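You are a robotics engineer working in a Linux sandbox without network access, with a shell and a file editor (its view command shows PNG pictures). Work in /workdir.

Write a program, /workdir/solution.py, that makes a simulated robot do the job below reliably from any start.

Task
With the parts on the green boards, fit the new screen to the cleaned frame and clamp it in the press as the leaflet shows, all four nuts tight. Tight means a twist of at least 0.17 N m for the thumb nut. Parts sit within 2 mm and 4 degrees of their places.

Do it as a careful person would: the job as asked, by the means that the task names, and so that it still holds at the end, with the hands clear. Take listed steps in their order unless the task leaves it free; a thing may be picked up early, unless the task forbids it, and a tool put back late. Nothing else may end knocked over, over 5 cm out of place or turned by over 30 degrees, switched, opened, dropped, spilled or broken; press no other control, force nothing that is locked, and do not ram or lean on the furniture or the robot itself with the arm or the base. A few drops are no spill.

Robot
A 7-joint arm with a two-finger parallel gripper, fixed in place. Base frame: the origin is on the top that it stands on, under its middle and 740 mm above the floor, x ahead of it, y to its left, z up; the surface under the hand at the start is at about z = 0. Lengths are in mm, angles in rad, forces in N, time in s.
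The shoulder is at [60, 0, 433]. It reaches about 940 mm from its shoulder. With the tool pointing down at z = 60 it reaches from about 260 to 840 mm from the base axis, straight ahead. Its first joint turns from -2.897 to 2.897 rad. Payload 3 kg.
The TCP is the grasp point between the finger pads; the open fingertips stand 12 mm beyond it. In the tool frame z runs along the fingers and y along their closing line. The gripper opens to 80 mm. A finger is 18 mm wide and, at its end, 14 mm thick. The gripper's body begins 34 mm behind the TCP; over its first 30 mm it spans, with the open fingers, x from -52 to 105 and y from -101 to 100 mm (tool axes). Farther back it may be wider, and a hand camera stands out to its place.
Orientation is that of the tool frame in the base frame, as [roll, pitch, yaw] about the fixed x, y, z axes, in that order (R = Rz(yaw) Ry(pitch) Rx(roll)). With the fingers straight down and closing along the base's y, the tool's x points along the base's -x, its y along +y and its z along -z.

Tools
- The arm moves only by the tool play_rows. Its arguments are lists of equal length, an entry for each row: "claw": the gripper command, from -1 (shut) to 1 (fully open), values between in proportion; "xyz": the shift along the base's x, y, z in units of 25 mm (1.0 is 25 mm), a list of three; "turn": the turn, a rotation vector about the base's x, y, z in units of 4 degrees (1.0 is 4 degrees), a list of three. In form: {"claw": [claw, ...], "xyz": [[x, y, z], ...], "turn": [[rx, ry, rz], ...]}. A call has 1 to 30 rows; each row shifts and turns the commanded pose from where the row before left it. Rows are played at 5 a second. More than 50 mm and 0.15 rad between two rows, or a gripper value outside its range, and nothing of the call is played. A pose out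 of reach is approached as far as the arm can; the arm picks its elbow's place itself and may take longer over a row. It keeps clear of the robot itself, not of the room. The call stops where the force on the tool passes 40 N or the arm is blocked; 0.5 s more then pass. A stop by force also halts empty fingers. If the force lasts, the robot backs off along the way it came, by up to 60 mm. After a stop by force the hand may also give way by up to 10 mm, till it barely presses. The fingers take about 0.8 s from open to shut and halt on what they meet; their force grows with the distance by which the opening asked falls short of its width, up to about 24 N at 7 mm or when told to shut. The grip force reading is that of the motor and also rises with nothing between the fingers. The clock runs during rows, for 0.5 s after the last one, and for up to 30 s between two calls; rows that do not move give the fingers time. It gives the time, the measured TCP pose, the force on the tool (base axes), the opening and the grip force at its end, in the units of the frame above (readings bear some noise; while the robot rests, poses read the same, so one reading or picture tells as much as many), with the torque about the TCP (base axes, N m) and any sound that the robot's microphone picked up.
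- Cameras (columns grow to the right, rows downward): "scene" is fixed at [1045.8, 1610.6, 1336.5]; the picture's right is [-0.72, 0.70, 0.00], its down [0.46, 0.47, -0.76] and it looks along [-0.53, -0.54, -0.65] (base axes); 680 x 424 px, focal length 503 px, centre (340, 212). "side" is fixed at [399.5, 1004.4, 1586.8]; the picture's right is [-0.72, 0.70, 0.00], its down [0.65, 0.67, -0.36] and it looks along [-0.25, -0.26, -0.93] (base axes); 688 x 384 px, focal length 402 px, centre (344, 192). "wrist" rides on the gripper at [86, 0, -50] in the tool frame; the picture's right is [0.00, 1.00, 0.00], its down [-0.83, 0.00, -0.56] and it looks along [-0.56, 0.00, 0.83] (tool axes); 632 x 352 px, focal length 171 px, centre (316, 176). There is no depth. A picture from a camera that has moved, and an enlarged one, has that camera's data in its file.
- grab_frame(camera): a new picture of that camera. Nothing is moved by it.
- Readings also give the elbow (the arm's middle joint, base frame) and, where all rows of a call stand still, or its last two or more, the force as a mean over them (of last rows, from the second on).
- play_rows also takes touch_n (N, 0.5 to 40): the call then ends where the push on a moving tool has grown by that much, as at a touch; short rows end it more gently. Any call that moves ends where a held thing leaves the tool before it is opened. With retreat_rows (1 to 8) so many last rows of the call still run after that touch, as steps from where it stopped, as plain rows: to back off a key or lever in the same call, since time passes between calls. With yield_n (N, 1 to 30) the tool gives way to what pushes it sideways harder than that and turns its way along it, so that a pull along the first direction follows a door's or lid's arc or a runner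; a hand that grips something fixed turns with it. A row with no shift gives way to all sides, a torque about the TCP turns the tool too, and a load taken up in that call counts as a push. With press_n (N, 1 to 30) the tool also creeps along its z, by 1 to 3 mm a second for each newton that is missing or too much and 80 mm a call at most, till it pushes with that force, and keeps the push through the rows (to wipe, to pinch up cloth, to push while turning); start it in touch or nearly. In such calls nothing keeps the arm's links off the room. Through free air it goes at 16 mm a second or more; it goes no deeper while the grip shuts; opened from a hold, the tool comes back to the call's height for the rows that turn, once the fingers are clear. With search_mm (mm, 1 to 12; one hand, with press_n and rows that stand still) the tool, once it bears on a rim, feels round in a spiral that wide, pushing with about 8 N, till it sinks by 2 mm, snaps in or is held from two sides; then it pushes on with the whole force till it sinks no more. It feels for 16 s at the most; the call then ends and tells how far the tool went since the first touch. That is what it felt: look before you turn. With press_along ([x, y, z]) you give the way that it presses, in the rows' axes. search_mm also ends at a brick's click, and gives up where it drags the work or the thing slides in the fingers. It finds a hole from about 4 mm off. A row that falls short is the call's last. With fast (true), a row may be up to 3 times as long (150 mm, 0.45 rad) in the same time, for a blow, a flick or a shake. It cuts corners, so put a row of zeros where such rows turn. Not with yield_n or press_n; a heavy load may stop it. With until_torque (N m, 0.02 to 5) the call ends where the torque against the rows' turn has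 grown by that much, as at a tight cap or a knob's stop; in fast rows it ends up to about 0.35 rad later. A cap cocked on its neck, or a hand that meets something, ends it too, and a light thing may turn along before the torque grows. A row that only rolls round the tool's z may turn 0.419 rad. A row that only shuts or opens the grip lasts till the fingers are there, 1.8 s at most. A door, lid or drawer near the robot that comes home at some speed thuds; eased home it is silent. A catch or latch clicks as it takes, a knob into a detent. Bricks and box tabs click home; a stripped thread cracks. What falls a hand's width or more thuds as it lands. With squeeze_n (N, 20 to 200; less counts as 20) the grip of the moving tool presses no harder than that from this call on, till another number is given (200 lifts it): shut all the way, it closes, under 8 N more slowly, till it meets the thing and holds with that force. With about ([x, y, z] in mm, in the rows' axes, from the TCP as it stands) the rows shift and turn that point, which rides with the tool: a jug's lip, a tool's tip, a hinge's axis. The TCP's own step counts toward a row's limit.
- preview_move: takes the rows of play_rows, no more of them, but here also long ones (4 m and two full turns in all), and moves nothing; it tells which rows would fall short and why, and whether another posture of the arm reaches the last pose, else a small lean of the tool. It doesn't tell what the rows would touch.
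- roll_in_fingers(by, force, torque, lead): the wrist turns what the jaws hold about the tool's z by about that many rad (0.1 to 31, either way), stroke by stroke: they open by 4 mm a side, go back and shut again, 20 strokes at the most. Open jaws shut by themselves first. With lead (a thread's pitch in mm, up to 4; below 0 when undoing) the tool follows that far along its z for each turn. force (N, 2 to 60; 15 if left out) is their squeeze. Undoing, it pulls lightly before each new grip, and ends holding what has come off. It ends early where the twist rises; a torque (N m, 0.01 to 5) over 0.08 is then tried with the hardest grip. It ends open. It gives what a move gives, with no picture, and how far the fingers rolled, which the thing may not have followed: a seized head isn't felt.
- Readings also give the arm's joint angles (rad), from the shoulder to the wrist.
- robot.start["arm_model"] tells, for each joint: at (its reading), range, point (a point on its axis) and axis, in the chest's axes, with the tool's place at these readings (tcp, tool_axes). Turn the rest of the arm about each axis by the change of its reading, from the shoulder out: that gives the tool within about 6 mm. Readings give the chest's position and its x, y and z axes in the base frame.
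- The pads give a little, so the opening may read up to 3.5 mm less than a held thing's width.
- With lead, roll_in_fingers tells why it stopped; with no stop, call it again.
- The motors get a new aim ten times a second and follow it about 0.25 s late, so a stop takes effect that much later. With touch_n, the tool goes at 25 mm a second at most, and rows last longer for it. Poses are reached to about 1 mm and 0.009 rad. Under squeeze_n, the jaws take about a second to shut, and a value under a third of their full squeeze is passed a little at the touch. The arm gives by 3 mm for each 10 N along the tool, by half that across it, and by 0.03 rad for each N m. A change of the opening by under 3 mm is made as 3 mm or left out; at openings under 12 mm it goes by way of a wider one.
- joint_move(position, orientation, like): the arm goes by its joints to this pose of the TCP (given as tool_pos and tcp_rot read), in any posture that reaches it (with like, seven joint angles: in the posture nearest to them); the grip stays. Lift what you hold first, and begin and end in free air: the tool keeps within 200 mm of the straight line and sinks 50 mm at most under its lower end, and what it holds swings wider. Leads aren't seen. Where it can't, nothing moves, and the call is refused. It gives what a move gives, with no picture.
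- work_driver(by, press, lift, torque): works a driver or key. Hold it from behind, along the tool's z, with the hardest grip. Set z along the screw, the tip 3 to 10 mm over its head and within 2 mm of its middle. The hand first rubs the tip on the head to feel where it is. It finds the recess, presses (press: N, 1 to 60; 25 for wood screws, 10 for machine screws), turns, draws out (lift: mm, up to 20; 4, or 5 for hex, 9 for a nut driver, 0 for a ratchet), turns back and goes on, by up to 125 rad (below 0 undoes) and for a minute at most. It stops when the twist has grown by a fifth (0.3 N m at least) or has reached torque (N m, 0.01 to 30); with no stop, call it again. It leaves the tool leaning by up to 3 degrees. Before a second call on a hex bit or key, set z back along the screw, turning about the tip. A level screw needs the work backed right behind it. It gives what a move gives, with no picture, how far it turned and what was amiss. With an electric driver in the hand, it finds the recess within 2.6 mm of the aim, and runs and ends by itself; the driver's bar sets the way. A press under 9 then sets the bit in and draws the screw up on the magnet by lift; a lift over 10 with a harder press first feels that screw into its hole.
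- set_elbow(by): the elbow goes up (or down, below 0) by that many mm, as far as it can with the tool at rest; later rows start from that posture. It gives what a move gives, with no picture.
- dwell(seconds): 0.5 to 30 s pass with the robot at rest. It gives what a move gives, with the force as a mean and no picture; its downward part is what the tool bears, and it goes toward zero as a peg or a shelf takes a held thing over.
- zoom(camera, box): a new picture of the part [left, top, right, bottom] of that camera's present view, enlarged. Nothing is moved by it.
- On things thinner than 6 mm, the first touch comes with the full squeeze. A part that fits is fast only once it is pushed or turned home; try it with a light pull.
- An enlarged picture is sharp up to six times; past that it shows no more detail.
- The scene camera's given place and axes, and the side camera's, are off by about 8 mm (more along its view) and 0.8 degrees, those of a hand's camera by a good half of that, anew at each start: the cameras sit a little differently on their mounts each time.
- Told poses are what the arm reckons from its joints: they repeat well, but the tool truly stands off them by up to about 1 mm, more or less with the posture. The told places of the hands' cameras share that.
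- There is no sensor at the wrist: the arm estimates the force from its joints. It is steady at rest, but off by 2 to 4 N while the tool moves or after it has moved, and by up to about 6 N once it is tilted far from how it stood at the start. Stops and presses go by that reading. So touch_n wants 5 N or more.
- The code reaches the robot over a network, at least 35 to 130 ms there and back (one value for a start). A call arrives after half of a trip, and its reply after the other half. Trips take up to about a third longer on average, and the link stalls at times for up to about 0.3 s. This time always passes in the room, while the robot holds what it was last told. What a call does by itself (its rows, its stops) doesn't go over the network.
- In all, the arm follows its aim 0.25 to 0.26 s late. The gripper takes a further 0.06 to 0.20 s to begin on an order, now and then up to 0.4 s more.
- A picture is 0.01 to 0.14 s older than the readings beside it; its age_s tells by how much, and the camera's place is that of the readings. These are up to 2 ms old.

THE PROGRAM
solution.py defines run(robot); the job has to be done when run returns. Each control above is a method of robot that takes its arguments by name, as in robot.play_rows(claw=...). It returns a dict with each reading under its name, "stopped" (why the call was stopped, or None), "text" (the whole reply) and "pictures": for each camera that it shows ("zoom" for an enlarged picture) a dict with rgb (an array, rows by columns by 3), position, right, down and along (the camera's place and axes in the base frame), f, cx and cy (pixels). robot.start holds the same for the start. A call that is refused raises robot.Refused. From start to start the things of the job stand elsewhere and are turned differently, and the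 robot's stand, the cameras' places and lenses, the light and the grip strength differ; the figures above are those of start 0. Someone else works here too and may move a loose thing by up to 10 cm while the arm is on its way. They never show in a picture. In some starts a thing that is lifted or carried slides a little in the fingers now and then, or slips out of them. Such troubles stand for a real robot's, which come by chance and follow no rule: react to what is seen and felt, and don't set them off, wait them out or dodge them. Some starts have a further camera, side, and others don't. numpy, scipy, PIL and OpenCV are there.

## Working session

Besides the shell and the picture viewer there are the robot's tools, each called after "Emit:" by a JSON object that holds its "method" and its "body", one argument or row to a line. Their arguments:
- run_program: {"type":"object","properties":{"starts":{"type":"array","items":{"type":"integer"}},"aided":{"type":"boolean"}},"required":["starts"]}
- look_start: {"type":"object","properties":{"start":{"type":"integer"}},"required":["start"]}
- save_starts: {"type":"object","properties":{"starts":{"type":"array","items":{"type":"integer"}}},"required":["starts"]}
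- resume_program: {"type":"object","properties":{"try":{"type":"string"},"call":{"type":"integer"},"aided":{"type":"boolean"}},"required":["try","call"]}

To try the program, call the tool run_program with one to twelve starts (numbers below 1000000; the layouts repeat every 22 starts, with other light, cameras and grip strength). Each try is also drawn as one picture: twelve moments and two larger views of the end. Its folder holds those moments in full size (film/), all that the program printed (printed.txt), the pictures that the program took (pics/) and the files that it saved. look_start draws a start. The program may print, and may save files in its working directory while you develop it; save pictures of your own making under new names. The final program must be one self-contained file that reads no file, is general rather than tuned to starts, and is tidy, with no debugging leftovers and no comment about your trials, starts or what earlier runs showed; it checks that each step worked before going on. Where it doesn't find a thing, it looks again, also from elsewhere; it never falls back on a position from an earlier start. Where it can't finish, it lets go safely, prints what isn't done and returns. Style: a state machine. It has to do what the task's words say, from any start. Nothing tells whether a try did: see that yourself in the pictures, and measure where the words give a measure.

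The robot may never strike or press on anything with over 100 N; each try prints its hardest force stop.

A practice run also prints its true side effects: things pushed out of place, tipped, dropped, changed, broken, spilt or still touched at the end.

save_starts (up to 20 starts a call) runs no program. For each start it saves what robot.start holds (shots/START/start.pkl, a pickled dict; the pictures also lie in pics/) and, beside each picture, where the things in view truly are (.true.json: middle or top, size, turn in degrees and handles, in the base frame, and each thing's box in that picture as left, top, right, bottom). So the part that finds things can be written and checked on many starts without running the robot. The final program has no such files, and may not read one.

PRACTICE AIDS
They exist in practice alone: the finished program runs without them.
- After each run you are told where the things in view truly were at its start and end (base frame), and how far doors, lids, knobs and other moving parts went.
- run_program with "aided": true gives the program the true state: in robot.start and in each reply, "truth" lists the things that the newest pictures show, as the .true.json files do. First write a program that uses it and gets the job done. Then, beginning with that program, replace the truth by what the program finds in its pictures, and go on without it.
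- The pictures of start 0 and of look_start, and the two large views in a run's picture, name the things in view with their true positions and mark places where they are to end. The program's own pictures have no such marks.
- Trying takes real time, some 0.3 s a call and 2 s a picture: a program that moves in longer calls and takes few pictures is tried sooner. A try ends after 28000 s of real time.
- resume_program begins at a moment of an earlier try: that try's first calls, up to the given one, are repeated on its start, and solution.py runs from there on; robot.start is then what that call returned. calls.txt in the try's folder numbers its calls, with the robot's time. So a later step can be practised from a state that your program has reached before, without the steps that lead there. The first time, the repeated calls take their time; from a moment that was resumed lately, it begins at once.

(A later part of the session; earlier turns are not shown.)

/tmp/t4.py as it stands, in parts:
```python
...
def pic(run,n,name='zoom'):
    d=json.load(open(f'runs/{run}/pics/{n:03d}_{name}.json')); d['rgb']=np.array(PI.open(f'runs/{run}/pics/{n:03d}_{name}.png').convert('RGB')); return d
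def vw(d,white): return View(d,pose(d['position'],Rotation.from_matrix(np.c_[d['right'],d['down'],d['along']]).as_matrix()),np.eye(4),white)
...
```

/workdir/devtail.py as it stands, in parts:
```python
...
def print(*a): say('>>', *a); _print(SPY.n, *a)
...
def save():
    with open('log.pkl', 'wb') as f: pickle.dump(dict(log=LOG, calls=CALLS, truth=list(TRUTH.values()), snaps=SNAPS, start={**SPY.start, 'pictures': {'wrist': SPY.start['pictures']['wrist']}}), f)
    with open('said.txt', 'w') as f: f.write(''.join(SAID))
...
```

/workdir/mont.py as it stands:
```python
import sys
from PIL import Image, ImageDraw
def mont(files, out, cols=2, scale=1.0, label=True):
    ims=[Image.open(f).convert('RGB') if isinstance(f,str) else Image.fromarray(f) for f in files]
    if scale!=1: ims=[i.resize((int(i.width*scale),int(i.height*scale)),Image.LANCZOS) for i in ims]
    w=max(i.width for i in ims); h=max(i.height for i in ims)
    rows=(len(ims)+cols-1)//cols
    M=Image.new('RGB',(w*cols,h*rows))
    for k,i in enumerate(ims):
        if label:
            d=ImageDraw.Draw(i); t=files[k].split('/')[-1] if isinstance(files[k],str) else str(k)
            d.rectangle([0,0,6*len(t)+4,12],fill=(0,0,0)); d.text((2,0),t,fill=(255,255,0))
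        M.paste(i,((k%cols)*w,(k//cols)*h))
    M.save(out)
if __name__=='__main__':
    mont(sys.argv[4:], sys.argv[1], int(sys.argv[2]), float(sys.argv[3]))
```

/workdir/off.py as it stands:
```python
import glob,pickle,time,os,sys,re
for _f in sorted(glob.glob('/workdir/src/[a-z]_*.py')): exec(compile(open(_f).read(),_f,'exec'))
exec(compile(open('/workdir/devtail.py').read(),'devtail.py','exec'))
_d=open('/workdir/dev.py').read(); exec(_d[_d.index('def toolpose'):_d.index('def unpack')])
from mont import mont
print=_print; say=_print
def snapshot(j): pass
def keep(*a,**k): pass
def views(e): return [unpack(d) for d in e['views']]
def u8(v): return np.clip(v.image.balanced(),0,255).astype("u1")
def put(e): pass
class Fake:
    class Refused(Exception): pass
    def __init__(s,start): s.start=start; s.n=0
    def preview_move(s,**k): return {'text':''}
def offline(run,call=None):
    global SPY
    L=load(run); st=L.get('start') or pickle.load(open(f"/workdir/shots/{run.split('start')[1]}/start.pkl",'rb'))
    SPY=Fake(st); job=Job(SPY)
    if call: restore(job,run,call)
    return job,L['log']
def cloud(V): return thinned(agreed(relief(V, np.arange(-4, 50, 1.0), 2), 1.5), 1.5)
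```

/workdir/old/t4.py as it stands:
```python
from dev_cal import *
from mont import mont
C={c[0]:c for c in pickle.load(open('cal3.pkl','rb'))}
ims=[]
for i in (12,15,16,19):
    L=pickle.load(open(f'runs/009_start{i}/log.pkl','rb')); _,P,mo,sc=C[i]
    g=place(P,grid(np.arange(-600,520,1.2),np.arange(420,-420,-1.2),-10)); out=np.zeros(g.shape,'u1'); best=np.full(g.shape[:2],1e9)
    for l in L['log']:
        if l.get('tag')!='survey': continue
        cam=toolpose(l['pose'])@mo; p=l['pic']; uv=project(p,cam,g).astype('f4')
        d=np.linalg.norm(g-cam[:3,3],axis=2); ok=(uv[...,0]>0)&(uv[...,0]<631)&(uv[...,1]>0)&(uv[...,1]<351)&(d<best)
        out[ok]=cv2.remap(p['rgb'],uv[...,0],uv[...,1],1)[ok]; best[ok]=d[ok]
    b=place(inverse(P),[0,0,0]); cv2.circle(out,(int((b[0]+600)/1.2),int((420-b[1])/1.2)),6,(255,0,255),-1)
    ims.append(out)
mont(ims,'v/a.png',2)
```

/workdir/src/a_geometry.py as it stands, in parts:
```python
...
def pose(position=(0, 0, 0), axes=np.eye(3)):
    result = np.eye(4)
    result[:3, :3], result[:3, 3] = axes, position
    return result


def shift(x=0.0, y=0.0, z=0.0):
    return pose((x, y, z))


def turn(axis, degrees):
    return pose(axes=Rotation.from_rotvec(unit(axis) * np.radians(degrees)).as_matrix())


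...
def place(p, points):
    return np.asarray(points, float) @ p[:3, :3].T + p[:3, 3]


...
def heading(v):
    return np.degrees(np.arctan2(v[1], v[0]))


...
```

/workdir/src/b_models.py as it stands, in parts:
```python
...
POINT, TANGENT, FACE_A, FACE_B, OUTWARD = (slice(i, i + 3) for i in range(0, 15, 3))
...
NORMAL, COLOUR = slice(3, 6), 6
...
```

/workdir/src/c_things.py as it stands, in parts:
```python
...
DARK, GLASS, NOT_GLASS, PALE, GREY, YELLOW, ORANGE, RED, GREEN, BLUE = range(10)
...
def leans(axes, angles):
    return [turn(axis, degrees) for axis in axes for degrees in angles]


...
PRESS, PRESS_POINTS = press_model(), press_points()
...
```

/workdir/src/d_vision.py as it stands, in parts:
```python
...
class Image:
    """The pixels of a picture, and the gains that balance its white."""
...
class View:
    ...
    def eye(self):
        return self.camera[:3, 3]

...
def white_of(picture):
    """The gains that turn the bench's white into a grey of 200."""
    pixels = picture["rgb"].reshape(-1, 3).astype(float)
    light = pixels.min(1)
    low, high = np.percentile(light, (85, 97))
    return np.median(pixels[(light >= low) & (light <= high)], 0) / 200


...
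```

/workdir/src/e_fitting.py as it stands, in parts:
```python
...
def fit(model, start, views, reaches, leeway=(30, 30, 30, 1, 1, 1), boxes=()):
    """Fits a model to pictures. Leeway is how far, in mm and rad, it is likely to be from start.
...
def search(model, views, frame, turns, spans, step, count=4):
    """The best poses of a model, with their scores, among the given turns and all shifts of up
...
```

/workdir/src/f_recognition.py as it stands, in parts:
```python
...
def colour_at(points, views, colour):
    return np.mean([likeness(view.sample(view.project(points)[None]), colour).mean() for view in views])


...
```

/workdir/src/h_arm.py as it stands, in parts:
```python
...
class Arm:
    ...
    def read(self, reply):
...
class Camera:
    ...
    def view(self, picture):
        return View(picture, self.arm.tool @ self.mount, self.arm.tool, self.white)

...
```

```bash
cd /workdir && cat > /tmp/t5.py <<'E'
exec(open('/tmp/t4.py').read().split("TP=")[0])
A=PRESS.skin[PRESS.skin[:,COLOUR]==YELLOW][:,POINT]
for run in sorted(glob.glob('runs/03[012]_*')):
    run=run[5:]
    try:
        white=white_of(pic(run,0,'wrist')); view=vw(pic(run,4),white); close=vw(pic(run,5),white)
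    except Exception as x: continue
    bearing=heading(view.camera[:3,2])
    below = pose((*view.eye[:2], 12)) @ turn(Z, bearing) @ shift(x=120)
    guess=search(PRESS, [view], below, leans([Z], range(0, 360, 5)), (330, 550, 0), 5.0, 3)[0][1]
    R=[search(PRESS,[close],guess,leans([Z], np.r_[-8:9:2]+k),(16,16,6),2.0)[0] for k in (0,180)]; R.sort(key=lambda r:-r[0])
    where, score = fit(PRESS, R[0][1], [close], (4, 3, 2, 1.5, 1), (30, 30, 5, 0.003, 0.003, 1))
    print(run,'%.2f vs %.2f share %.2f'%(R[0][0],R[1][0],score),'yaw %.0f'%heading(where[:3,0]),'yellow %.2f %.2f'%tuple(colour_at(place(w,A),[close],YELLOW) for w in (where,where@turn(Z,180))),flush=True)
E
python3 /tmp/t5.py
```

```text
030_start0 1.04 vs 0.82 share 0.47 yaw 45 yellow 0.96 0.00
030_start1 0.84 vs 0.67 share 0.26 yaw 45 yellow 0.73 0.00
030_start11 0.48 vs 0.29 share 0.08 yaw -109 yellow 1.00 0.00
030_start12 0.85 vs 0.75 share 0.46 yaw 45 yellow 0.83 0.00
030_start16 0.69 vs 0.61 share 0.52 yaw 90 yellow 0.60 0.00
030_start17 0.99 vs 0.81 share 0.50 yaw 90 yellow 1.00 0.00
030_start18 0.91 vs 0.76 share 0.24 yaw 44 yellow 0.71 0.00
030_start2 0.86 vs 0.70 share 0.86 yaw 90 yellow 0.52 0.00
030_start4 0.69 vs 0.51 share 0.49 yaw 45 yellow 0.85 0.00
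030_start6 0.98 vs 0.80 share 0.40 yaw 44 yellow 0.85 0.00
030_start7 0.92 vs 0.68 share 0.64 yaw 46 yellow 0.99 0.00
030_start9 1.02 vs 0.80 share 0.62 yaw 45 yellow 1.00 0.00
031_start0 1.05 vs 0.85 share 0.46 yaw 45 yellow 0.91 0.00
031_start1 0.84 vs 0.67 share 0.20 yaw 44 yellow 0.86 0.00
031_start10 0.82 vs 0.66 share 0.24 yaw 89 yellow 1.00 0.00
031_start11 0.65 vs 0.50 share 0.38 yaw 45 yellow 0.76 0.00
031_start16 0.71 vs 0.62 share 0.49 yaw 90 yellow 0.58 0.00
031_start17 0.97 vs 0.79 share 0.61 yaw 90 yellow 1.00 0.00
031_start18 0.92 vs 0.75 share 0.31 yaw 44 yellow 0.86 0.00
031_start4 0.69 vs 0.50 share 0.47 yaw 45 yellow 0.87 0.00
031_start6 0.99 vs 0.80 share 0.40 yaw 44 yellow 0.85 0.00
031_start7 0.92 vs 0.69 share 0.65 yaw 46 yellow 0.99 0.00
031_start8 0.62 vs 0.57 share 0.42 yaw 90 yellow 0.00 0.00
031_start9 1.02 vs 0.81 share 0.60 yaw 45 yellow 1.00 0.00
032_start22 0.93 vs 0.71 share 0.53 yaw 45 yellow 1.00 0.00
032_start23 0.76 vs 0.54 share 0.66 yaw 45 yellow 0.97 0.00
032_start26 0.91 vs 0.74 share 0.51 yaw 45 yellow 1.00 0.00
032_start28 0.94 vs 0.78 share 0.38 yaw 45 yellow 0.88 0.00
032_start29 0.93 vs 0.76 share 0.36 yaw 45 yellow 0.98 0.00
032_start30 0.58 vs 0.49 share 0.82 yaw 90 yellow 0.05 0.00
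032_start31 0.85 vs 0.71 share 0.41 yaw 45 yellow 0.88 0.00
032_start33 0.54 vs 0.36 share 0.09 yaw -109 yellow 1.00 0.00
032_start38 0.67 vs 0.52 share 0.69 yaw 90 yellow 0.96 0.00
032_start39 0.70 vs 0.63 share 0.79 yaw 90 yellow 0.00 0.00
032_start40 0.50 vs 0.46 share 0.74 yaw 45 yellow 0.02 0.00
```

```bash
cd /workdir && cat crop.py | head -30; grep -h "check " runs/032*/said.txt | sed -E 's/.*check ([a-z ]+) \[(.*)\] belief ([0-9.]+).*/\1|\3|\2/' | sort | awk -F'|' '{a[$1]=a[$1]" "$2} END{for(k in a)print k":"a[k]}'
```

```text
exec(open('off.py').read())
# crop.py run:idx[:view] ... ; R=radius mm ; M=1 draws the model
ims=[]; R=float(os.environ.get('R',16))
for a in sys.argv[1:]:
    a=a.split(':'); e=load(a[0])['log'][int(a[1])]; part=PN.get(e['tag'].split(' ',1)[-1])
    w=load(a[0])['log'][int(a[3])]['where'] if len(a)>3 else e['where']
    for v in (views(e) if len(a)<3 or a[2]=='' else [views(e)[int(a[2])]]):
        c=v.project(w[:3,3]); r=R*v.scale(w[:3,3]); k=130/r
        M=np.array([[k,0,130-k*c[0]],[0,k,130-k*c[1]]]); im=cv2.warpAffine(u8(v),M,(260,260),flags=cv2.INTER_CUBIC)
        if os.environ.get('M') and part:
            for u in v.project(part.model.at(w).seen_from(v.eye)[0][:,POINT]): cv2.circle(im,tuple(int(x) for x in (M@np.r_[u,1])*16),12,(255,0,255),-1,cv2.LINE_AA,4)
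        cv2.putText(im,f"{a[1]} {e['tag']}",(3,14),0,.45,(255,0,255),1); ims.append(im)
mont(ims,'v/a.png',int(os.environ.get('C',5)),1,label=False)
screen: 0.58 0.66 0.66 0.68 0.69 0.70 0.71 0.77
pad: 0.73 0.74 0.75 0.79 0.79 0.79 0.83 0.84
earpiece: 0.27 0.35 0.38 0.39 0.41 0.43 0.50 0.52 0.53 0.56
plate: 0.51 0.55 0.59 0.60 0.60 0.61 0.62
frame: 0.67 0.74 0.74 0.76 0.77 0.78 0.79 0.79 0.79 0.81 0.82
end stop: 0.59 0.69 0.74 0.75 0.75 0.75 0.76 0.76 0.76 0.77 0.78 0.79 0.79 0.80 0.80 0.80 0.80 0.82 0.83 0.84 0.86 0.86
thumb nut: 0.31 0.34 0.36 0.37 0.37 0.38 0.38 0.39 0.39 0.40 0.40 0.41 0.41 0.42 0.42 0.42 0.42 0.43 0.44 0.44 0.44 0.44 0.46 0.46 0.46 0.46
selfie camera: 0.16 0.20 0.43 0.44 0.51 0.55 0.55 0.61 0.65 0.66
sleeve: 0.27 0.37 0.37 0.38 0.39 0.39 0.40 0.41 0.41 0.41 0.42 0.42 0.43 0.43 0.43 0.45 0.46 0.46 0.46 0.46 0.46 0.47 0.49 0.49 0.51 0.52 0.52 0.53 0.53 0.54 0.55
fingerprint reader: 0.44 0.49 0.50 0.55 0.57 0.57 0.58 0.58 0.60 0.62 0.64
```

```bash
cd /workdir && R=12 C=6 python3 crop.py 032_start33:37 032_start33:38 032_start38:36 032_start38:37 && cp v/a.png v/b.png && R=12 C=6 M=1 python3 crop.py 032_start33:37 032_start38:36 && python3 -c "
from PIL import Image
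a,b=Image.open('v/b.png'),Image.open('v/a.png'); c=Image.new('RGB',(a.width,a.height+b.height)); c.paste(a,(0,0)); c.paste(b,(0,a.height)); c.save('v/a.png')"
```

```text
(no output)
```

View /workdir/v/a.png

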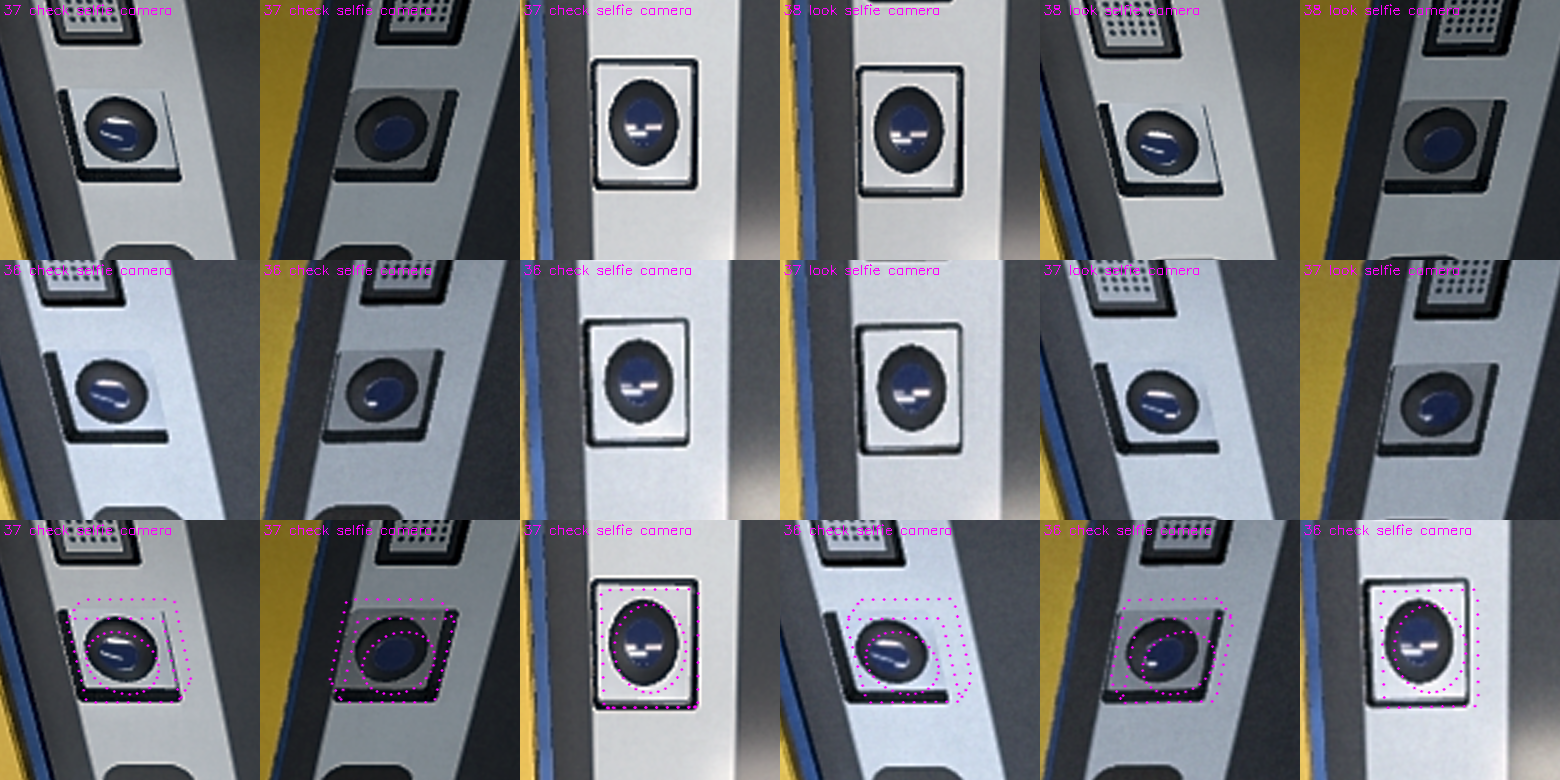

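```bash
cd /workdir && ./S 032_start30 640 660; R=50 C=3 python3 crop.py 032_start30:$(./S 032_start30 640 652 examine | head -1 | sed -E 's/ *[0-9]+ L([0-9]+).*/\1/'); python3 -c "
from PIL import Image
a=Image.open('v/a.png'); a.resize((a.width*2,a.height*2),Image.BICUBIC).save('v/a.png')"
```

```text
 644 L53  check sleeve [ 0.4  0.2  0.0  0.9 -0.2 -0.7] belief 0.52 T[-0.1,,0.3,-0.4] t0 y0
 644 L54  STEP 11 sleeve 
 644 L54  leads sleeve [1.0, 0.8, 0.71, 0.69, 0.63, 0.61, 0.59]
 652 L54  examine sleeve [271.4 612.0  10.8] -> [269.7 609.6   6.9] tilt 90 belief 0.59 T[-0.7,,0.4,,0.1] t90 y0
 652 L55  >> Trouble: there is no way to take hold of the sleeve
 652 L55    in state plan_aside
 659 L55  examine sleeve [269.7 609.6   6.9] -> [269.9 609.8   7.3] tilt 90 belief 0.55 T[-0.9,,0.2,-0.3] t90 y0
 659 L56  >> Trouble: there is no way to take hold of the sleeve
 659 L56    in state plan_aside
```

View /workdir/v/a.png

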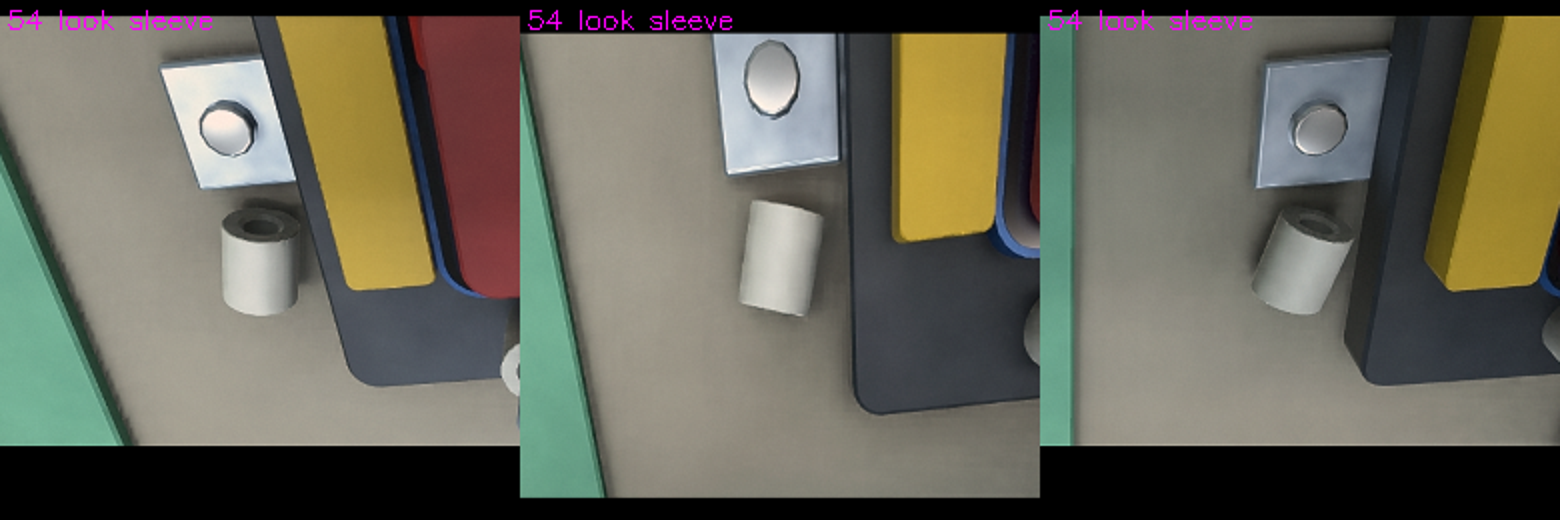

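```bash
cd /workdir && export W=150; ./S 032_start22 205 232; echo; ./S 032_start28 236 300; echo;  ./S 032_start28 685 730;
```

```text
 211 L13  check end stop [-0.1 -0.1  0.4 -0.1 -0.1  0.1] belief 0.80 T[-0.4,-0.3,-0.1] t0 y0
 211 L14  STEP 2 frame 
 211 L14  leads frame [0.68, 0.68, 0.41, 0.4, 0.39, 0.34, 0.32]
 218 L14  examine frame [679.7 447.4  24.9] -> [679.9 448.8  18.2] tilt 0 belief 0.94 T[,0.1,,0.2,-1.2] t0 y179
 218 L15  plan frame cost 0.2 w 60 gap 4 [-0.0  0.0 12.3] lean 0 0
 223 L15    pre [-0.0  0.4 -0.1] belief 0.80 T[,0.1,-0.2,-1.3] t0 y179
 226 L16    at [ 0.0 -0.1  0.2] [3.4 1.0 0.8]
 227 L16    shut 59.2 [-0.1 -0.2  0.0] [3.7 0.9 0.9]
 230 L16    STOP play_rows stopped in row 5: the held thing left the tool; the commanded pose is now the measured one
 230 L16  >> Trouble: the part has left the fingers
 230 L16    in state insert

 238 L16  examine fingerprint reader [355.3 233.8   1.3] -> [354.4 233.7   2.6] tilt 0 belief 0.67 T[-0.4,,0.3,-0.6] t0 y0
 238 L17  plan fingerprint reader cost 2.0 w 12 gap 4 [-0.0  0.0 11.7] lean 0 0
 243 L17    pre [-0.6 -0.0  0.0] belief 0.64 T[,0.2,,0.3,-0.6] t0 y0
 248 L18    gauge -0.40 lean 0 T[,0.6,,0.3,-0.6] t0 y0
 251 L18    pre [0.3 0.2 0.1] belief 0.58 T[,0.3,,0.0,-0.2] t0 y0
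 253 L19    at [-0.1  0.3 -0.3] [0.1 1.3 0.0]
 254 L19    shut 10.9 [-0.1  0.3 -0.2] [-0.5  1.5  0.9]
 257 L19    STOP play_rows stopped in row 7: the held thing left the tool; the commanded pose is now the measured one
 257 L19  >> Trouble: the part has left the fingers
 257 L19    in state insert
 266 L19    thumb [-43.9  -0.0] 3.80
 267 L19    STOP play_rows stopped in row 10: the force on the tool passed its limit at 40 N (the readings are from after the stop); the commanded pos
 268 L19    rub 9 3.70 stops so far: 1, the hardest at 40 N
 269 L19    STOP play_rows stopped in row 10: the force on the tool passed its limit at 40 N (the readings are from after the stop); the commanded pos
 270 L19    rub 12 3.80 stops so far: 2, the hardest at 40 N
 271 L19    STOP play_rows stopped in row 10: the force on the tool passed its limit at 40 N (the readings are from after the stop); the commanded pos
 272 L19    rub 15 3.80 stops so far: 3, the hardest at 40 N
 273 L19  >> Trouble: the fingerprint reader doesn't lie flush
 273 L19    in state press_home
 282 L19  examine fingerprint reader [570.3 224.1  17.4] -> [578.3 226.5  21.2] tilt 0 belief 0.68 T[-0.3,,0.5,-0.2] t0 y0
 282 L20  plan fingerprint reader cost 2.8 w 11 gap 4 [-0.0 -0.0 12.6] lean 0 0
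 287 L20    pre [-0.1  0.0  0.1] belief 0.36 T[-0.3,,0.5,-0.2] t0 y0
 292 L21    gauge -0.21 lean 0 T[-0.3,,0.5,-0.2] t0 y0
 295 L21    pre [0.2 0.3 0.6] belief 0.35 T[-0.6,,0.2,,0.0] t0 y0
 298 L22    at [-0.1 -0.0 -0.3] [0.5 0.4 1.4]
 299 L22    shut 9.9 [-0.2 -0.1 -0.3] [0.4 0.5 1.6]

 687 L56  examine sleeve [283.8  98.2   7.3] -> [283.1  96.9   6.9] tilt 90 belief 0.60 T[-0.1,,0.1,,0.1] t90 y0
 687 L57  plan sleeve cost 10.4 w 14 gap 4 [-11.1  -0.0   1.9] lean 45 27
 688 L57    spot [-198.9  -40.0  -12.6] tilt 18
 693 L57    pre [0.2 0.4 0.1] belief 0.54 T[-0.2,-0.3,,0.1] t90 y0
 696 L58    at [-0.2  0.1 -0.2] [-0.1 -1.7 -0.3]
 697 L58    shut 12.5 [-0.2  0.1 -0.2] [ 0.0 -1.8 -0.1]
 705 L58    down [ 0.3 -0.6 11.6] [-1.2 -0.3  0.1]
 705 L58  >> Trouble: something lies there
 705 L58    in state set_aside
 712 L58    down [-0.5  0.1  9.2] [-1.8  0.8  0.6]
 712 L58  >> Trouble: something lies there
 712 L58    in state set_aside
 718 L58    down [ 0.5 -0.7  4.6] [0.4 1.9 0.3]
 722 L58    unwound [ 0.9 -0.1 -0.1  2.7 -0.0  0.5  0.8]
 729 L58  examine sleeve [429.6 349.3   9.7] -> [428.0 348.6   9.0] tilt 0 belief 0.66 T[,0.0,-0.6,-1.0] t180 y0
 729 L59  plan sleeve cost 0.0 w 14 gap 4 [-0.0 -0.0 12.0] lean 0 0
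```

```bash
cd /workdir && export W=150; ./S 032_start28 930 948; echo; ./S 032_start31 232 295; echo;  ./S 032_start31 750 775; echo; ./S 032_start33 255 331; echo; ./S 032_start23 240 330; echo; ./S 032_start23 895 918; grep -B4 -A2 "STOP play" runs/032_start40/said.txt | cut -c1-150
```

```text
 933 L78  examine thumb nut [364.8 304.1   7.0] -> [363.2 304.0   8.2] tilt 0 belief 0.56 T[-0.2,,0.0,-0.2] t0 y0
 933 L79  plan thumb nut cost 0.1 w 24.5 gap 4 [ 0.0 -0.0 10.5] lean 0 0
 938 L79    pre [0.2 0.0 0.0] belief 0.48 T[-0.5,-0.0,-0.2] t0 y0
 943 L80    at [-0.4  0.5  0.1] [0.4 0.4 0.9]
 944 L80    shut 22.6 [-0.3  0.4  0.2] [1.3 0.9 0.8]
 945 L80    STOP play_rows stopped in row 3: the held thing left the tool; the commanded pose is now the measured one
 945 L80  >> Trouble: the part has left the fingers
 945 L80    in state pick

 235 L15  check end stop [ 0.0  0.1  0.4  0.1  0.1 -0.2] belief 0.80 T[-0.2,,0.4,,0.3] t0 y0
 235 L16  STEP 2 frame 
 235 L16  leads frame [0.69, 0.67, 0.45, 0.42, 0.41, 0.39, 0.38]
 243 L16  examine frame [570.1 476.0  16.9] -> [570.3 474.6  17.7] tilt 0 belief 0.77 T[,0.7,,0.4,-0.7] t0 y179
 243 L17  plan frame cost 0.2 w 60 gap 4 [-0.0  0.0 12.3] lean 0 0
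 248 L17    pre [-0.5  0.0  0.0] belief 0.70 T[,1.2,,0.3,-0.7] t0 y179
 250 L18    at [ 0.5 -0.3 -0.0] [ 1.1  0.2 -0.6]
 251 L18    shut 59.0 [ 0.5 -0.1  0.1] [ 0.9 -0.2 -1.2]
 253 L18    STOP play_rows stopped in row 1: the held thing left the tool; the commanded pose is now the measured one
 253 L18  >> Trouble: the part has left the fingers
 253 L18    in state insert
 273 L19  around [570.4 474.2   0.0] 9
 273 L19  leads frame [0.75, 0.45, 0.42, 0.41, 0.29, 0.39, 0.38]
 281 L19  examine frame [570.4 476.2  16.9] -> [571.5 476.7  17.4] tilt 0 belief 0.84 T[,0.5,,0.3,-0.4] t0 y179
 281 L20  plan frame cost 0.2 w 60 gap 4 [-0.0  0.0 12.3] lean 0 0
 286 L20    pre [ 0.1  0.0 -0.0] belief 0.71 T[,0.4,,0.3,-0.5] t0 y-179
 288 L21    at [-0.4 -0.0  0.0] [ 0.3 -0.1  0.3]
 289 L21    shut 59.0 [-0.3  0.0  0.1] [0.4 0.1 0.4]
 292 L21    STOP play_rows stopped in row 5: the held thing left the tool; the commanded pose is now the measured one
 292 L21  >> Trouble: the part has left the fingers
 292 L21    in state insert

 752 L59    pre [ 0.7  0.1 -0.1] belief 0.52 T[-0.6,-0.5,-0.1] t0 y0
 756 L60    at [ 0.4 -0.2 -0.4] [ 1.4  0.6 -1.4]
 757 L60    shut 12.6 [ 0.4 -0.2 -0.3] [ 1.4  0.5 -1.2]
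 765 L60    down [0.1 0.1 9.5] [0.1 0.7 0.1]
 765 L60  >> Trouble: something lies there
 765 L60    in state set_aside
 772 L60    down [0.3 0.1 0.6] [-0.1  1.8 -1.4]

 255 L16  STEP 3 fingerprint reader 
 255 L16  leads fingerprint reader [0.63, 0.22, 0.21, 0.2, 0.18, 0.17, 0.15]
 264 L16  examine fingerprint reader [311.4 -78.4  11.1] -> [310.2 -77.9  11.1] tilt 55 belief 0.58 T[-0.2,,0.9,-0.1] t54 y0
 264 L17  plan fingerprint reader cost 6.3 w 11 gap 4 [ 0.0  3.6 12.1] lean 48 7
 265 L17    spot [  3.2 106.8 -12.3] tilt 0
 270 L17    pre [0.3 0.3 0.5] belief 0.70 T[-0.5,,0.6,-0.1] t54 y0
 273 L18    at [0.3 0.5 0.0] [3.0 1.5 1.5]
 274 L18    shut 10.1 [ 0.3  0.4 -0.0] [3.7 1.2 1.9]
 277 L18    STOP play_rows stopped in row 10: the held thing left the tool; the commanded pose is now the measured one
 277 L18  >> Trouble: the part has left the fingers
 277 L18    in state set_aside
 281 L18    unwound [-0.3 -0.1  0.1  2.7  0.0  0.5 -0.9]
 299 L19  around [395.5 -41.9   0.0] 9
 299 L19  leads fingerprint reader [1.13, 0.22, 0.21, 0.2, 0.18, 0.17, 0.15]
 307 L19  examine fingerprint reader [327.5 -35.9   2.2] -> [327.0 -35.5   2.1] tilt 0 belief 0.65 T[,0.0,,0.5,-0.1] t0 y0
 307 L20  plan fingerprint reader cost 1.6 w 11 gap 4 [ 0.0  0.0 11.7] lean 0 0
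 309 L20    unwound [-0.2 -0.1 -0.2  2.7 -0.0  0.5  0.5]
 314 L20    pre [-0.0 -0.1  0.1] belief 0.44 T[,0.0,,0.6,-0.1] t0 y0
 320 L21    gauge 0.29 lean 0 T[,0.0,-0.5,-0.1] t0 y0
 323 L21    pre [ 0.1 -0.5  0.1] belief 0.47 T[-0.1,-0.1,-0.4] t0 y0
 325 L22    at [-0.1 -0.4  0.2] [-0.4 -0.8  0.7]
 326 L22    shut 10.1 [-0.2 -0.5  0.1] [-0.7 -0.8  0.9]
 329 L22    STOP play_rows stopped in row 5: the held thing left the tool; the commanded pose is now the measured one
 329 L22  >> Trouble: the part has left the fingers
 329 L22    in state insert

 246 L16  examine fingerprint reader [481.0  33.2   5.5] -> [481.1  34.2   7.0] tilt 0 belief 0.57 T[-0.1,-0.2,-0.0] t0 y0
 246 L17  plan fingerprint reader cost 2.1 w 12 gap 4 [-0.0  0.0 11.7] lean 0 0
 251 L17    pre [0.1 0.0 0.1] belief 0.37 T[-0.3,-0.2,-0.0] t0 y0
 257 L18    gauge 4.86 lean 0 T[-0.1,-0.2,-0.0] t0 y0
 259 L18  >> Trouble: the fingerprint reader isn't felt where it was seen
 259 L18    in state pick
 268 L18  examine fingerprint reader [481.1  34.2   7.0] -> [481.2  34.0   7.5] tilt 0 belief 0.51 T[-0.2,-0.0,-0.5] t0 y0
 268 L19  plan fingerprint reader cost 5.7 w 12 gap 4 [ 2.0 -0.0 11.7] lean 0 0
 272 L19    pre [-0.2  1.2 -0.1] belief 0.58 T[,0.0,-1.3,-0.5] t0 y0
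 278 L20    gauge 4.36 lean 0 T[-0.2,-0.0,-0.5] t0 y0
 280 L20  >> Trouble: the fingerprint reader isn't felt where it was seen
 280 L20    in state pick
 290 L20  examine fingerprint reader [481.2  34.0   7.5] -> [480.9  34.3   6.6] tilt 0 belief 0.64 T[,0.1,-0.3,,0.4] t0 y0
 290 L21  plan fingerprint reader cost 9.6 w 11 gap 4 [ 0.0  0.0 11.7] lean 0 0
 295 L21    pre [ 0.7  0.1 -0.3] belief 0.42 T[-0.6,-0.5,,0.4] t0 y0
 301 L22    gauge 5.44 lean 0 T[,0.1,-0.3,,0.4] t0 y0
 303 L22  >> Trouble: the fingerprint reader isn't felt where it was seen
 303 L22    in state pick
 312 L22  examine fingerprint reader [480.9  34.3   6.6] -> [480.9  33.9   7.7] tilt 0 belief 0.57 T[,0.1,,0.1,-0.7] t0 y0
 312 L23  plan fingerprint reader cost 10.9 w 12 gap 4 [ 4.9  0.0 12.3] lean 8 8
 318 L23    pre [ 0.6 -0.5 -0.1] belief 0.35 T[-0.5,,0.6,-0.7] t0 y0
 323 L24    gauge -0.77 lean 0 T[,1.1,,0.1,-0.7] t0 y0
 326 L24    pre [0.4 0.6 0.6] belief 0.31 T[-0.3,-0.5,,0.1] t0 y0
 328 L25    at [ 0.3  0.4 -0.1] [-0.4 -0.9  0.4]
 329 L25    shut 10.9 [0.5 0.5 0.0] [ 0.9 -0.6  0.2]

 895 L81    spot [-210.9  -23.6  -12.3] tilt 0
 900 L81    pre [-0.4 -0.4  0.1] belief 0.39 T[,0.2,,0.3,-0.2] t0 y0
 905 L82    at [-0.0 -0.0  0.4] [-0.4 -0.7  0.5]
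 906 L82    shut 22.8 [-0.0 -0.0  0.4] [-0.4 -0.8  0.6]
 913 L82    down [ 0.7 -0.2  9.6] [-0.3 -2.5  1.6]
 913 L82  >> Trouble: something lies there
 913 L82    in state set_aside
 916 L82    STOP play_rows stopped in row 3: the held thing left the tool; the commanded pose is now the measured one
 916 L82  >> Trouble: the part has left the fingers
 916 L82    in state set_aside
 410 L31    hand [-0.5 -0.0 -0.6  0.0  0.2 -0.0] share 0.48 T[-0.3,,0.3,-0.1] t3 y0
 410 L32    sight [ 0.5 -0.2  0.0] 0.66
 412 L32    above [ 0.1  0.1  6.0 -0.0 -0.1 -0.2] least 3.5
 413 L32    down False [ 0.1  0.5  3.2 -0.0 -0.1  0.3] [-2.0  0.0  2.6]
 414 L32    STOP play_rows stopped in row 1: the force on the tool passed its limit at 40 N (the readings are from after the stop); the commanded pose
 422 L32    thumb [57.9  0.0] 0.05
 432 L32  check selfie camera [ 0.1  0.0 -0.5  0.0  0.0  0.9] belief 0.55 T[,0.2,,0.2,-0.8] t0 y2
```

```bash
cd /workdir; ls; wc -l src/*.py; cat build.sh; cat devtail.py
```

```text
S
__pycache__
base.py
build.sh
cal2.pkl
cal3.pkl
calls.py
chain.py
crop.py
dev.py
dev_cal.py
devtail.py
dry.py
ed.py
ev.py
exp.py
frw.pkl
grid.py
meas.py
mkset.py
mksurv.py
mont.py
o1.txt
o2.txt
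off.py
old
ortho.py
pics
pre.py
runs
sets
shots
show.py
sla.pkl
slb.pkl
solution.py
src
st017.pkl
st020.pkl
st021.pkl
start0
stops.pkl
surv
sv.py
t.py
t2.py
truth_all.pkl
truthtab.py
v
    92 src/a_geometry.py
   157 src/b_models.py
   184 src/c_things.py
   133 src/d_vision.py
   127 src/e_fitting.py
   154 src/f_recognition.py
    91 src/g_hand.py
   226 src/h_arm.py
    80 src/i_bench.py
   240 src/j_scout.py
   246 src/k_grips.py
   158 src/l_finder.py
   208 src/m_hands.py
   258 src/z_run.py
  2354 total
#!/bin/bash
# build.sh [final | file...]
cd /workdir
if [ "$1" = final ]; then cat src/[a-z]_*.py | grep -v '#D$' > solution.py; else cat src/[a-z]_*.py devtail.py "$@" > solution.py; fi
python3 -m py_compile solution.py && wc -l solution.py


# ---- development only
import pickle, time, traceback, sys, io
np.set_printoptions(precision=1, suppress=True, linewidth=200, floatmode='fixed')
LOG = []; TRUTH = {}; CALLS = []; SNAPS = []; NOW = []; SAID = []; SPY = None
CAP, CPUCAP = 1800, 1300
S6 = np.array([1, 1, 1, 57.3, 57.3, 57.3])
NAMES={'end stop':STOP,'cleaned phone frame':FRAME,'fingerprint reader':READER,'earpiece':EARPIECE,'selfie camera':SELFIE,'replacement screen':SCREEN,'pressure pad':PAD,'stop sleeve':SLEEVE,'press plate':PLATE,'thumb nut':NUT}
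PN={p.name:p for p in KINDS}
def pack(v): return dict(rgb=v.image.rgb, f=v.f, centre=v.centre, camera=v.camera, tool=v.tool, white=v.image.white)
def unpack(d): return View(dict(rgb=d['rgb'],f=d['f'],cx=d['centre'][0]+.5,cy=d['centre'][1]+.5),d['camera'],d['tool'],d['white'])
def put(e):
    with open('seq.pkl', 'ab') as f: pickle.dump(e, f)
    LOG.append(dict(tag=e['tag']))
def keep(tag, views=(), **k): put(dict(tag=tag, views=[pack(v) for v in views], call=SPY.n, truth=list(NOW), **k))
def load(run, only=None):
    import os
    L = pickle.load(open(f'/workdir/runs/{run}/log.pkl', 'rb')); p = f'/workdir/runs/{run}/seq.pkl'
    if os.path.exists(p):
        f = open(p, 'rb')
        for i in range(len(L['log'])):
            e = pickle.load(f)
            if only is None or e['tag'] in only: L['log'][i] = e
    return L
def say(*a):
    b = io.StringIO(); _print(*a, file=b); SAID.append(f'{SPY.n:4d} L{len(LOG):<3d} ' + b.getvalue())
_print = print
def print(*a): say('>>', *a); _print(SPY.n, *a)
def truth_of(part, where):
    T = [t for t in NOW if NAMES.get(t['name']) is part]
    if not T: return ''
    t = min(T, key=lambda t: np.linalg.norm(t['centre'] - where[:3, 3]))
    return 'T%s t%d y%d' % (str(t['centre'] - where[:3, 3]).replace(' ', ','), t['tilt'], wrap(t['yaw'] - heading(where[:3, 0]), 360 / (part.folds or 360)))
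class Spy:
    def __init__(s, robot, n=0): s.r = robot; s.start = robot.start; s.Refused = robot.Refused; s.n = n; s.note(robot.start); s.fix()
    def fix(s):
        if 'wrist' not in s.start.get('pictures', {}): s.start = {**s.start, 'pictures': s.grab_frame(camera='wrist')['pictures']}
    def note(s, r):
        T = r.get('truth', [])
        T = T if isinstance(T, list) else T['things']
        if T: NOW[:] = T
        for t in T: TRUTH[(t['name'], tuple(t['centre']))] = t
    def __getattr__(s, name):
        def call(**k):
            if s.n > CAP or time.process_time() > CPUCAP: raise RuntimeError('dev cap')
            try: r = getattr(s.r, name)(**k)
            except s.Refused as x: s.n += 1; say('  REFUSED', name, str(x)[:300], k if name == 'joint_move' else ''); raise
            s.n += 1; s.note(r)
            CALLS.append((s.n, name, {a: b for a, b in k.items() if a not in ('xyz', 'turn', 'claw')}, len(k.get('claw', ())), r.get('text')))
            if r.get('stopped') and 'touch_n' not in k and 'until_torque' not in k: say('  STOP', name, r['stopped'][:150])
            for l in (r.get('text') or '').split('\n'):
                if 'sound' in l.lower() or 'heard' in l.lower(): say('  SOUND', l[:150])
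            return r
        return call
def snapshot(job):
    sc, f = job.scout, job.finder
    nm = lambda rows: [(r[0].name,) + tuple(r[1:]) for r in rows]
    SNAPS.append(dict(call=SPY.n, claw=job.arm.claw, press=sc.press, frame=sc.frame, strangers=nm(f.strangers), mount=job.camera.mount, white=job.camera.white, tall=sc.tall, low=sc.low, fitted=nm(sc.fitted),
        left=nm(f.left), sighted=nm(f.sighted), searched=nm(f.searched), missed2=nm(f.missed), astray={p.name: v for p, v in f.astray.items()}, way=[p.name for p in job.in_the_way], ranked=[{p.name: r for p, r in s.ranked.items()} for s in sc.surveys],
        surveys=[i for i, e in enumerate(LOG) if e['tag'] in ('survey', 'around')]))
def restore(job, run, call):
    L = load(run, ('survey', 'around')); st = [s for s in L['snaps'] if s['call'] <= call][-1]; sc, f = job.scout, job.finder
    un = lambda rows: [(PN[r[0]],) + tuple(r[1:]) for r in rows]
    job.arm.claw = st['claw']; sc.press, sc.tall, sc.low, sc.fitted = st['press'], st['tall'], st['low'], un(st['fitted']); job.camera.mount, job.camera.white = st['mount'], st['white']
    sc.frame = st.get('frame'); f.strangers = un(st.get('strangers', []))
    f.left, f.sighted, f.searched = un(st['left']), un(st.get('sighted', [])), un(st['searched']); f.missed = un(st.get('missed2', [])); f.astray = {PN[n]: v for n, v in st.get('astray', {}).items()}; job.in_the_way = [PN[n] for n in st['way']]
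    for i, r in zip(st['surveys'], st['ranked']):
        e = L['log'][i]; put(e); s = Survey([unpack(d) for d in e['views']], *e['args']); s.ranked = {PN[n]: v for n, v in r.items()}; sc.surveys.append(s)
def save():
    with open('log.pkl', 'wb') as f: pickle.dump(dict(log=LOG, calls=CALLS, truth=list(TRUTH.values()), snaps=SNAPS, start={**SPY.start, 'pictures': {'wrist': SPY.start['pictures']['wrist']}}), f)
    with open('said.txt', 'w') as f: f.write(''.join(SAID))
RESUME = None
def first(job): return job.next_step
def run(robot):
    global SPY
    t0 = time.process_time(); SPY = Spy(robot, RESUME[1] if RESUME else 0)
    try:
        job = Job(SPY)
        if RESUME: restore(job, *RESUME)
        job.run(first(job) if RESUME else job.map_bench)
    except Exception:
        say(traceback.format_exc()); _print(traceback.format_exc()[-600:])
    import resource; _print('peak', resource.getrusage(0).ru_maxrss // 1024, 'calls', SPY.n, 'cpu %.0f' % (time.process_time() - t0), 't', job.arm.reply['t']); save()
```

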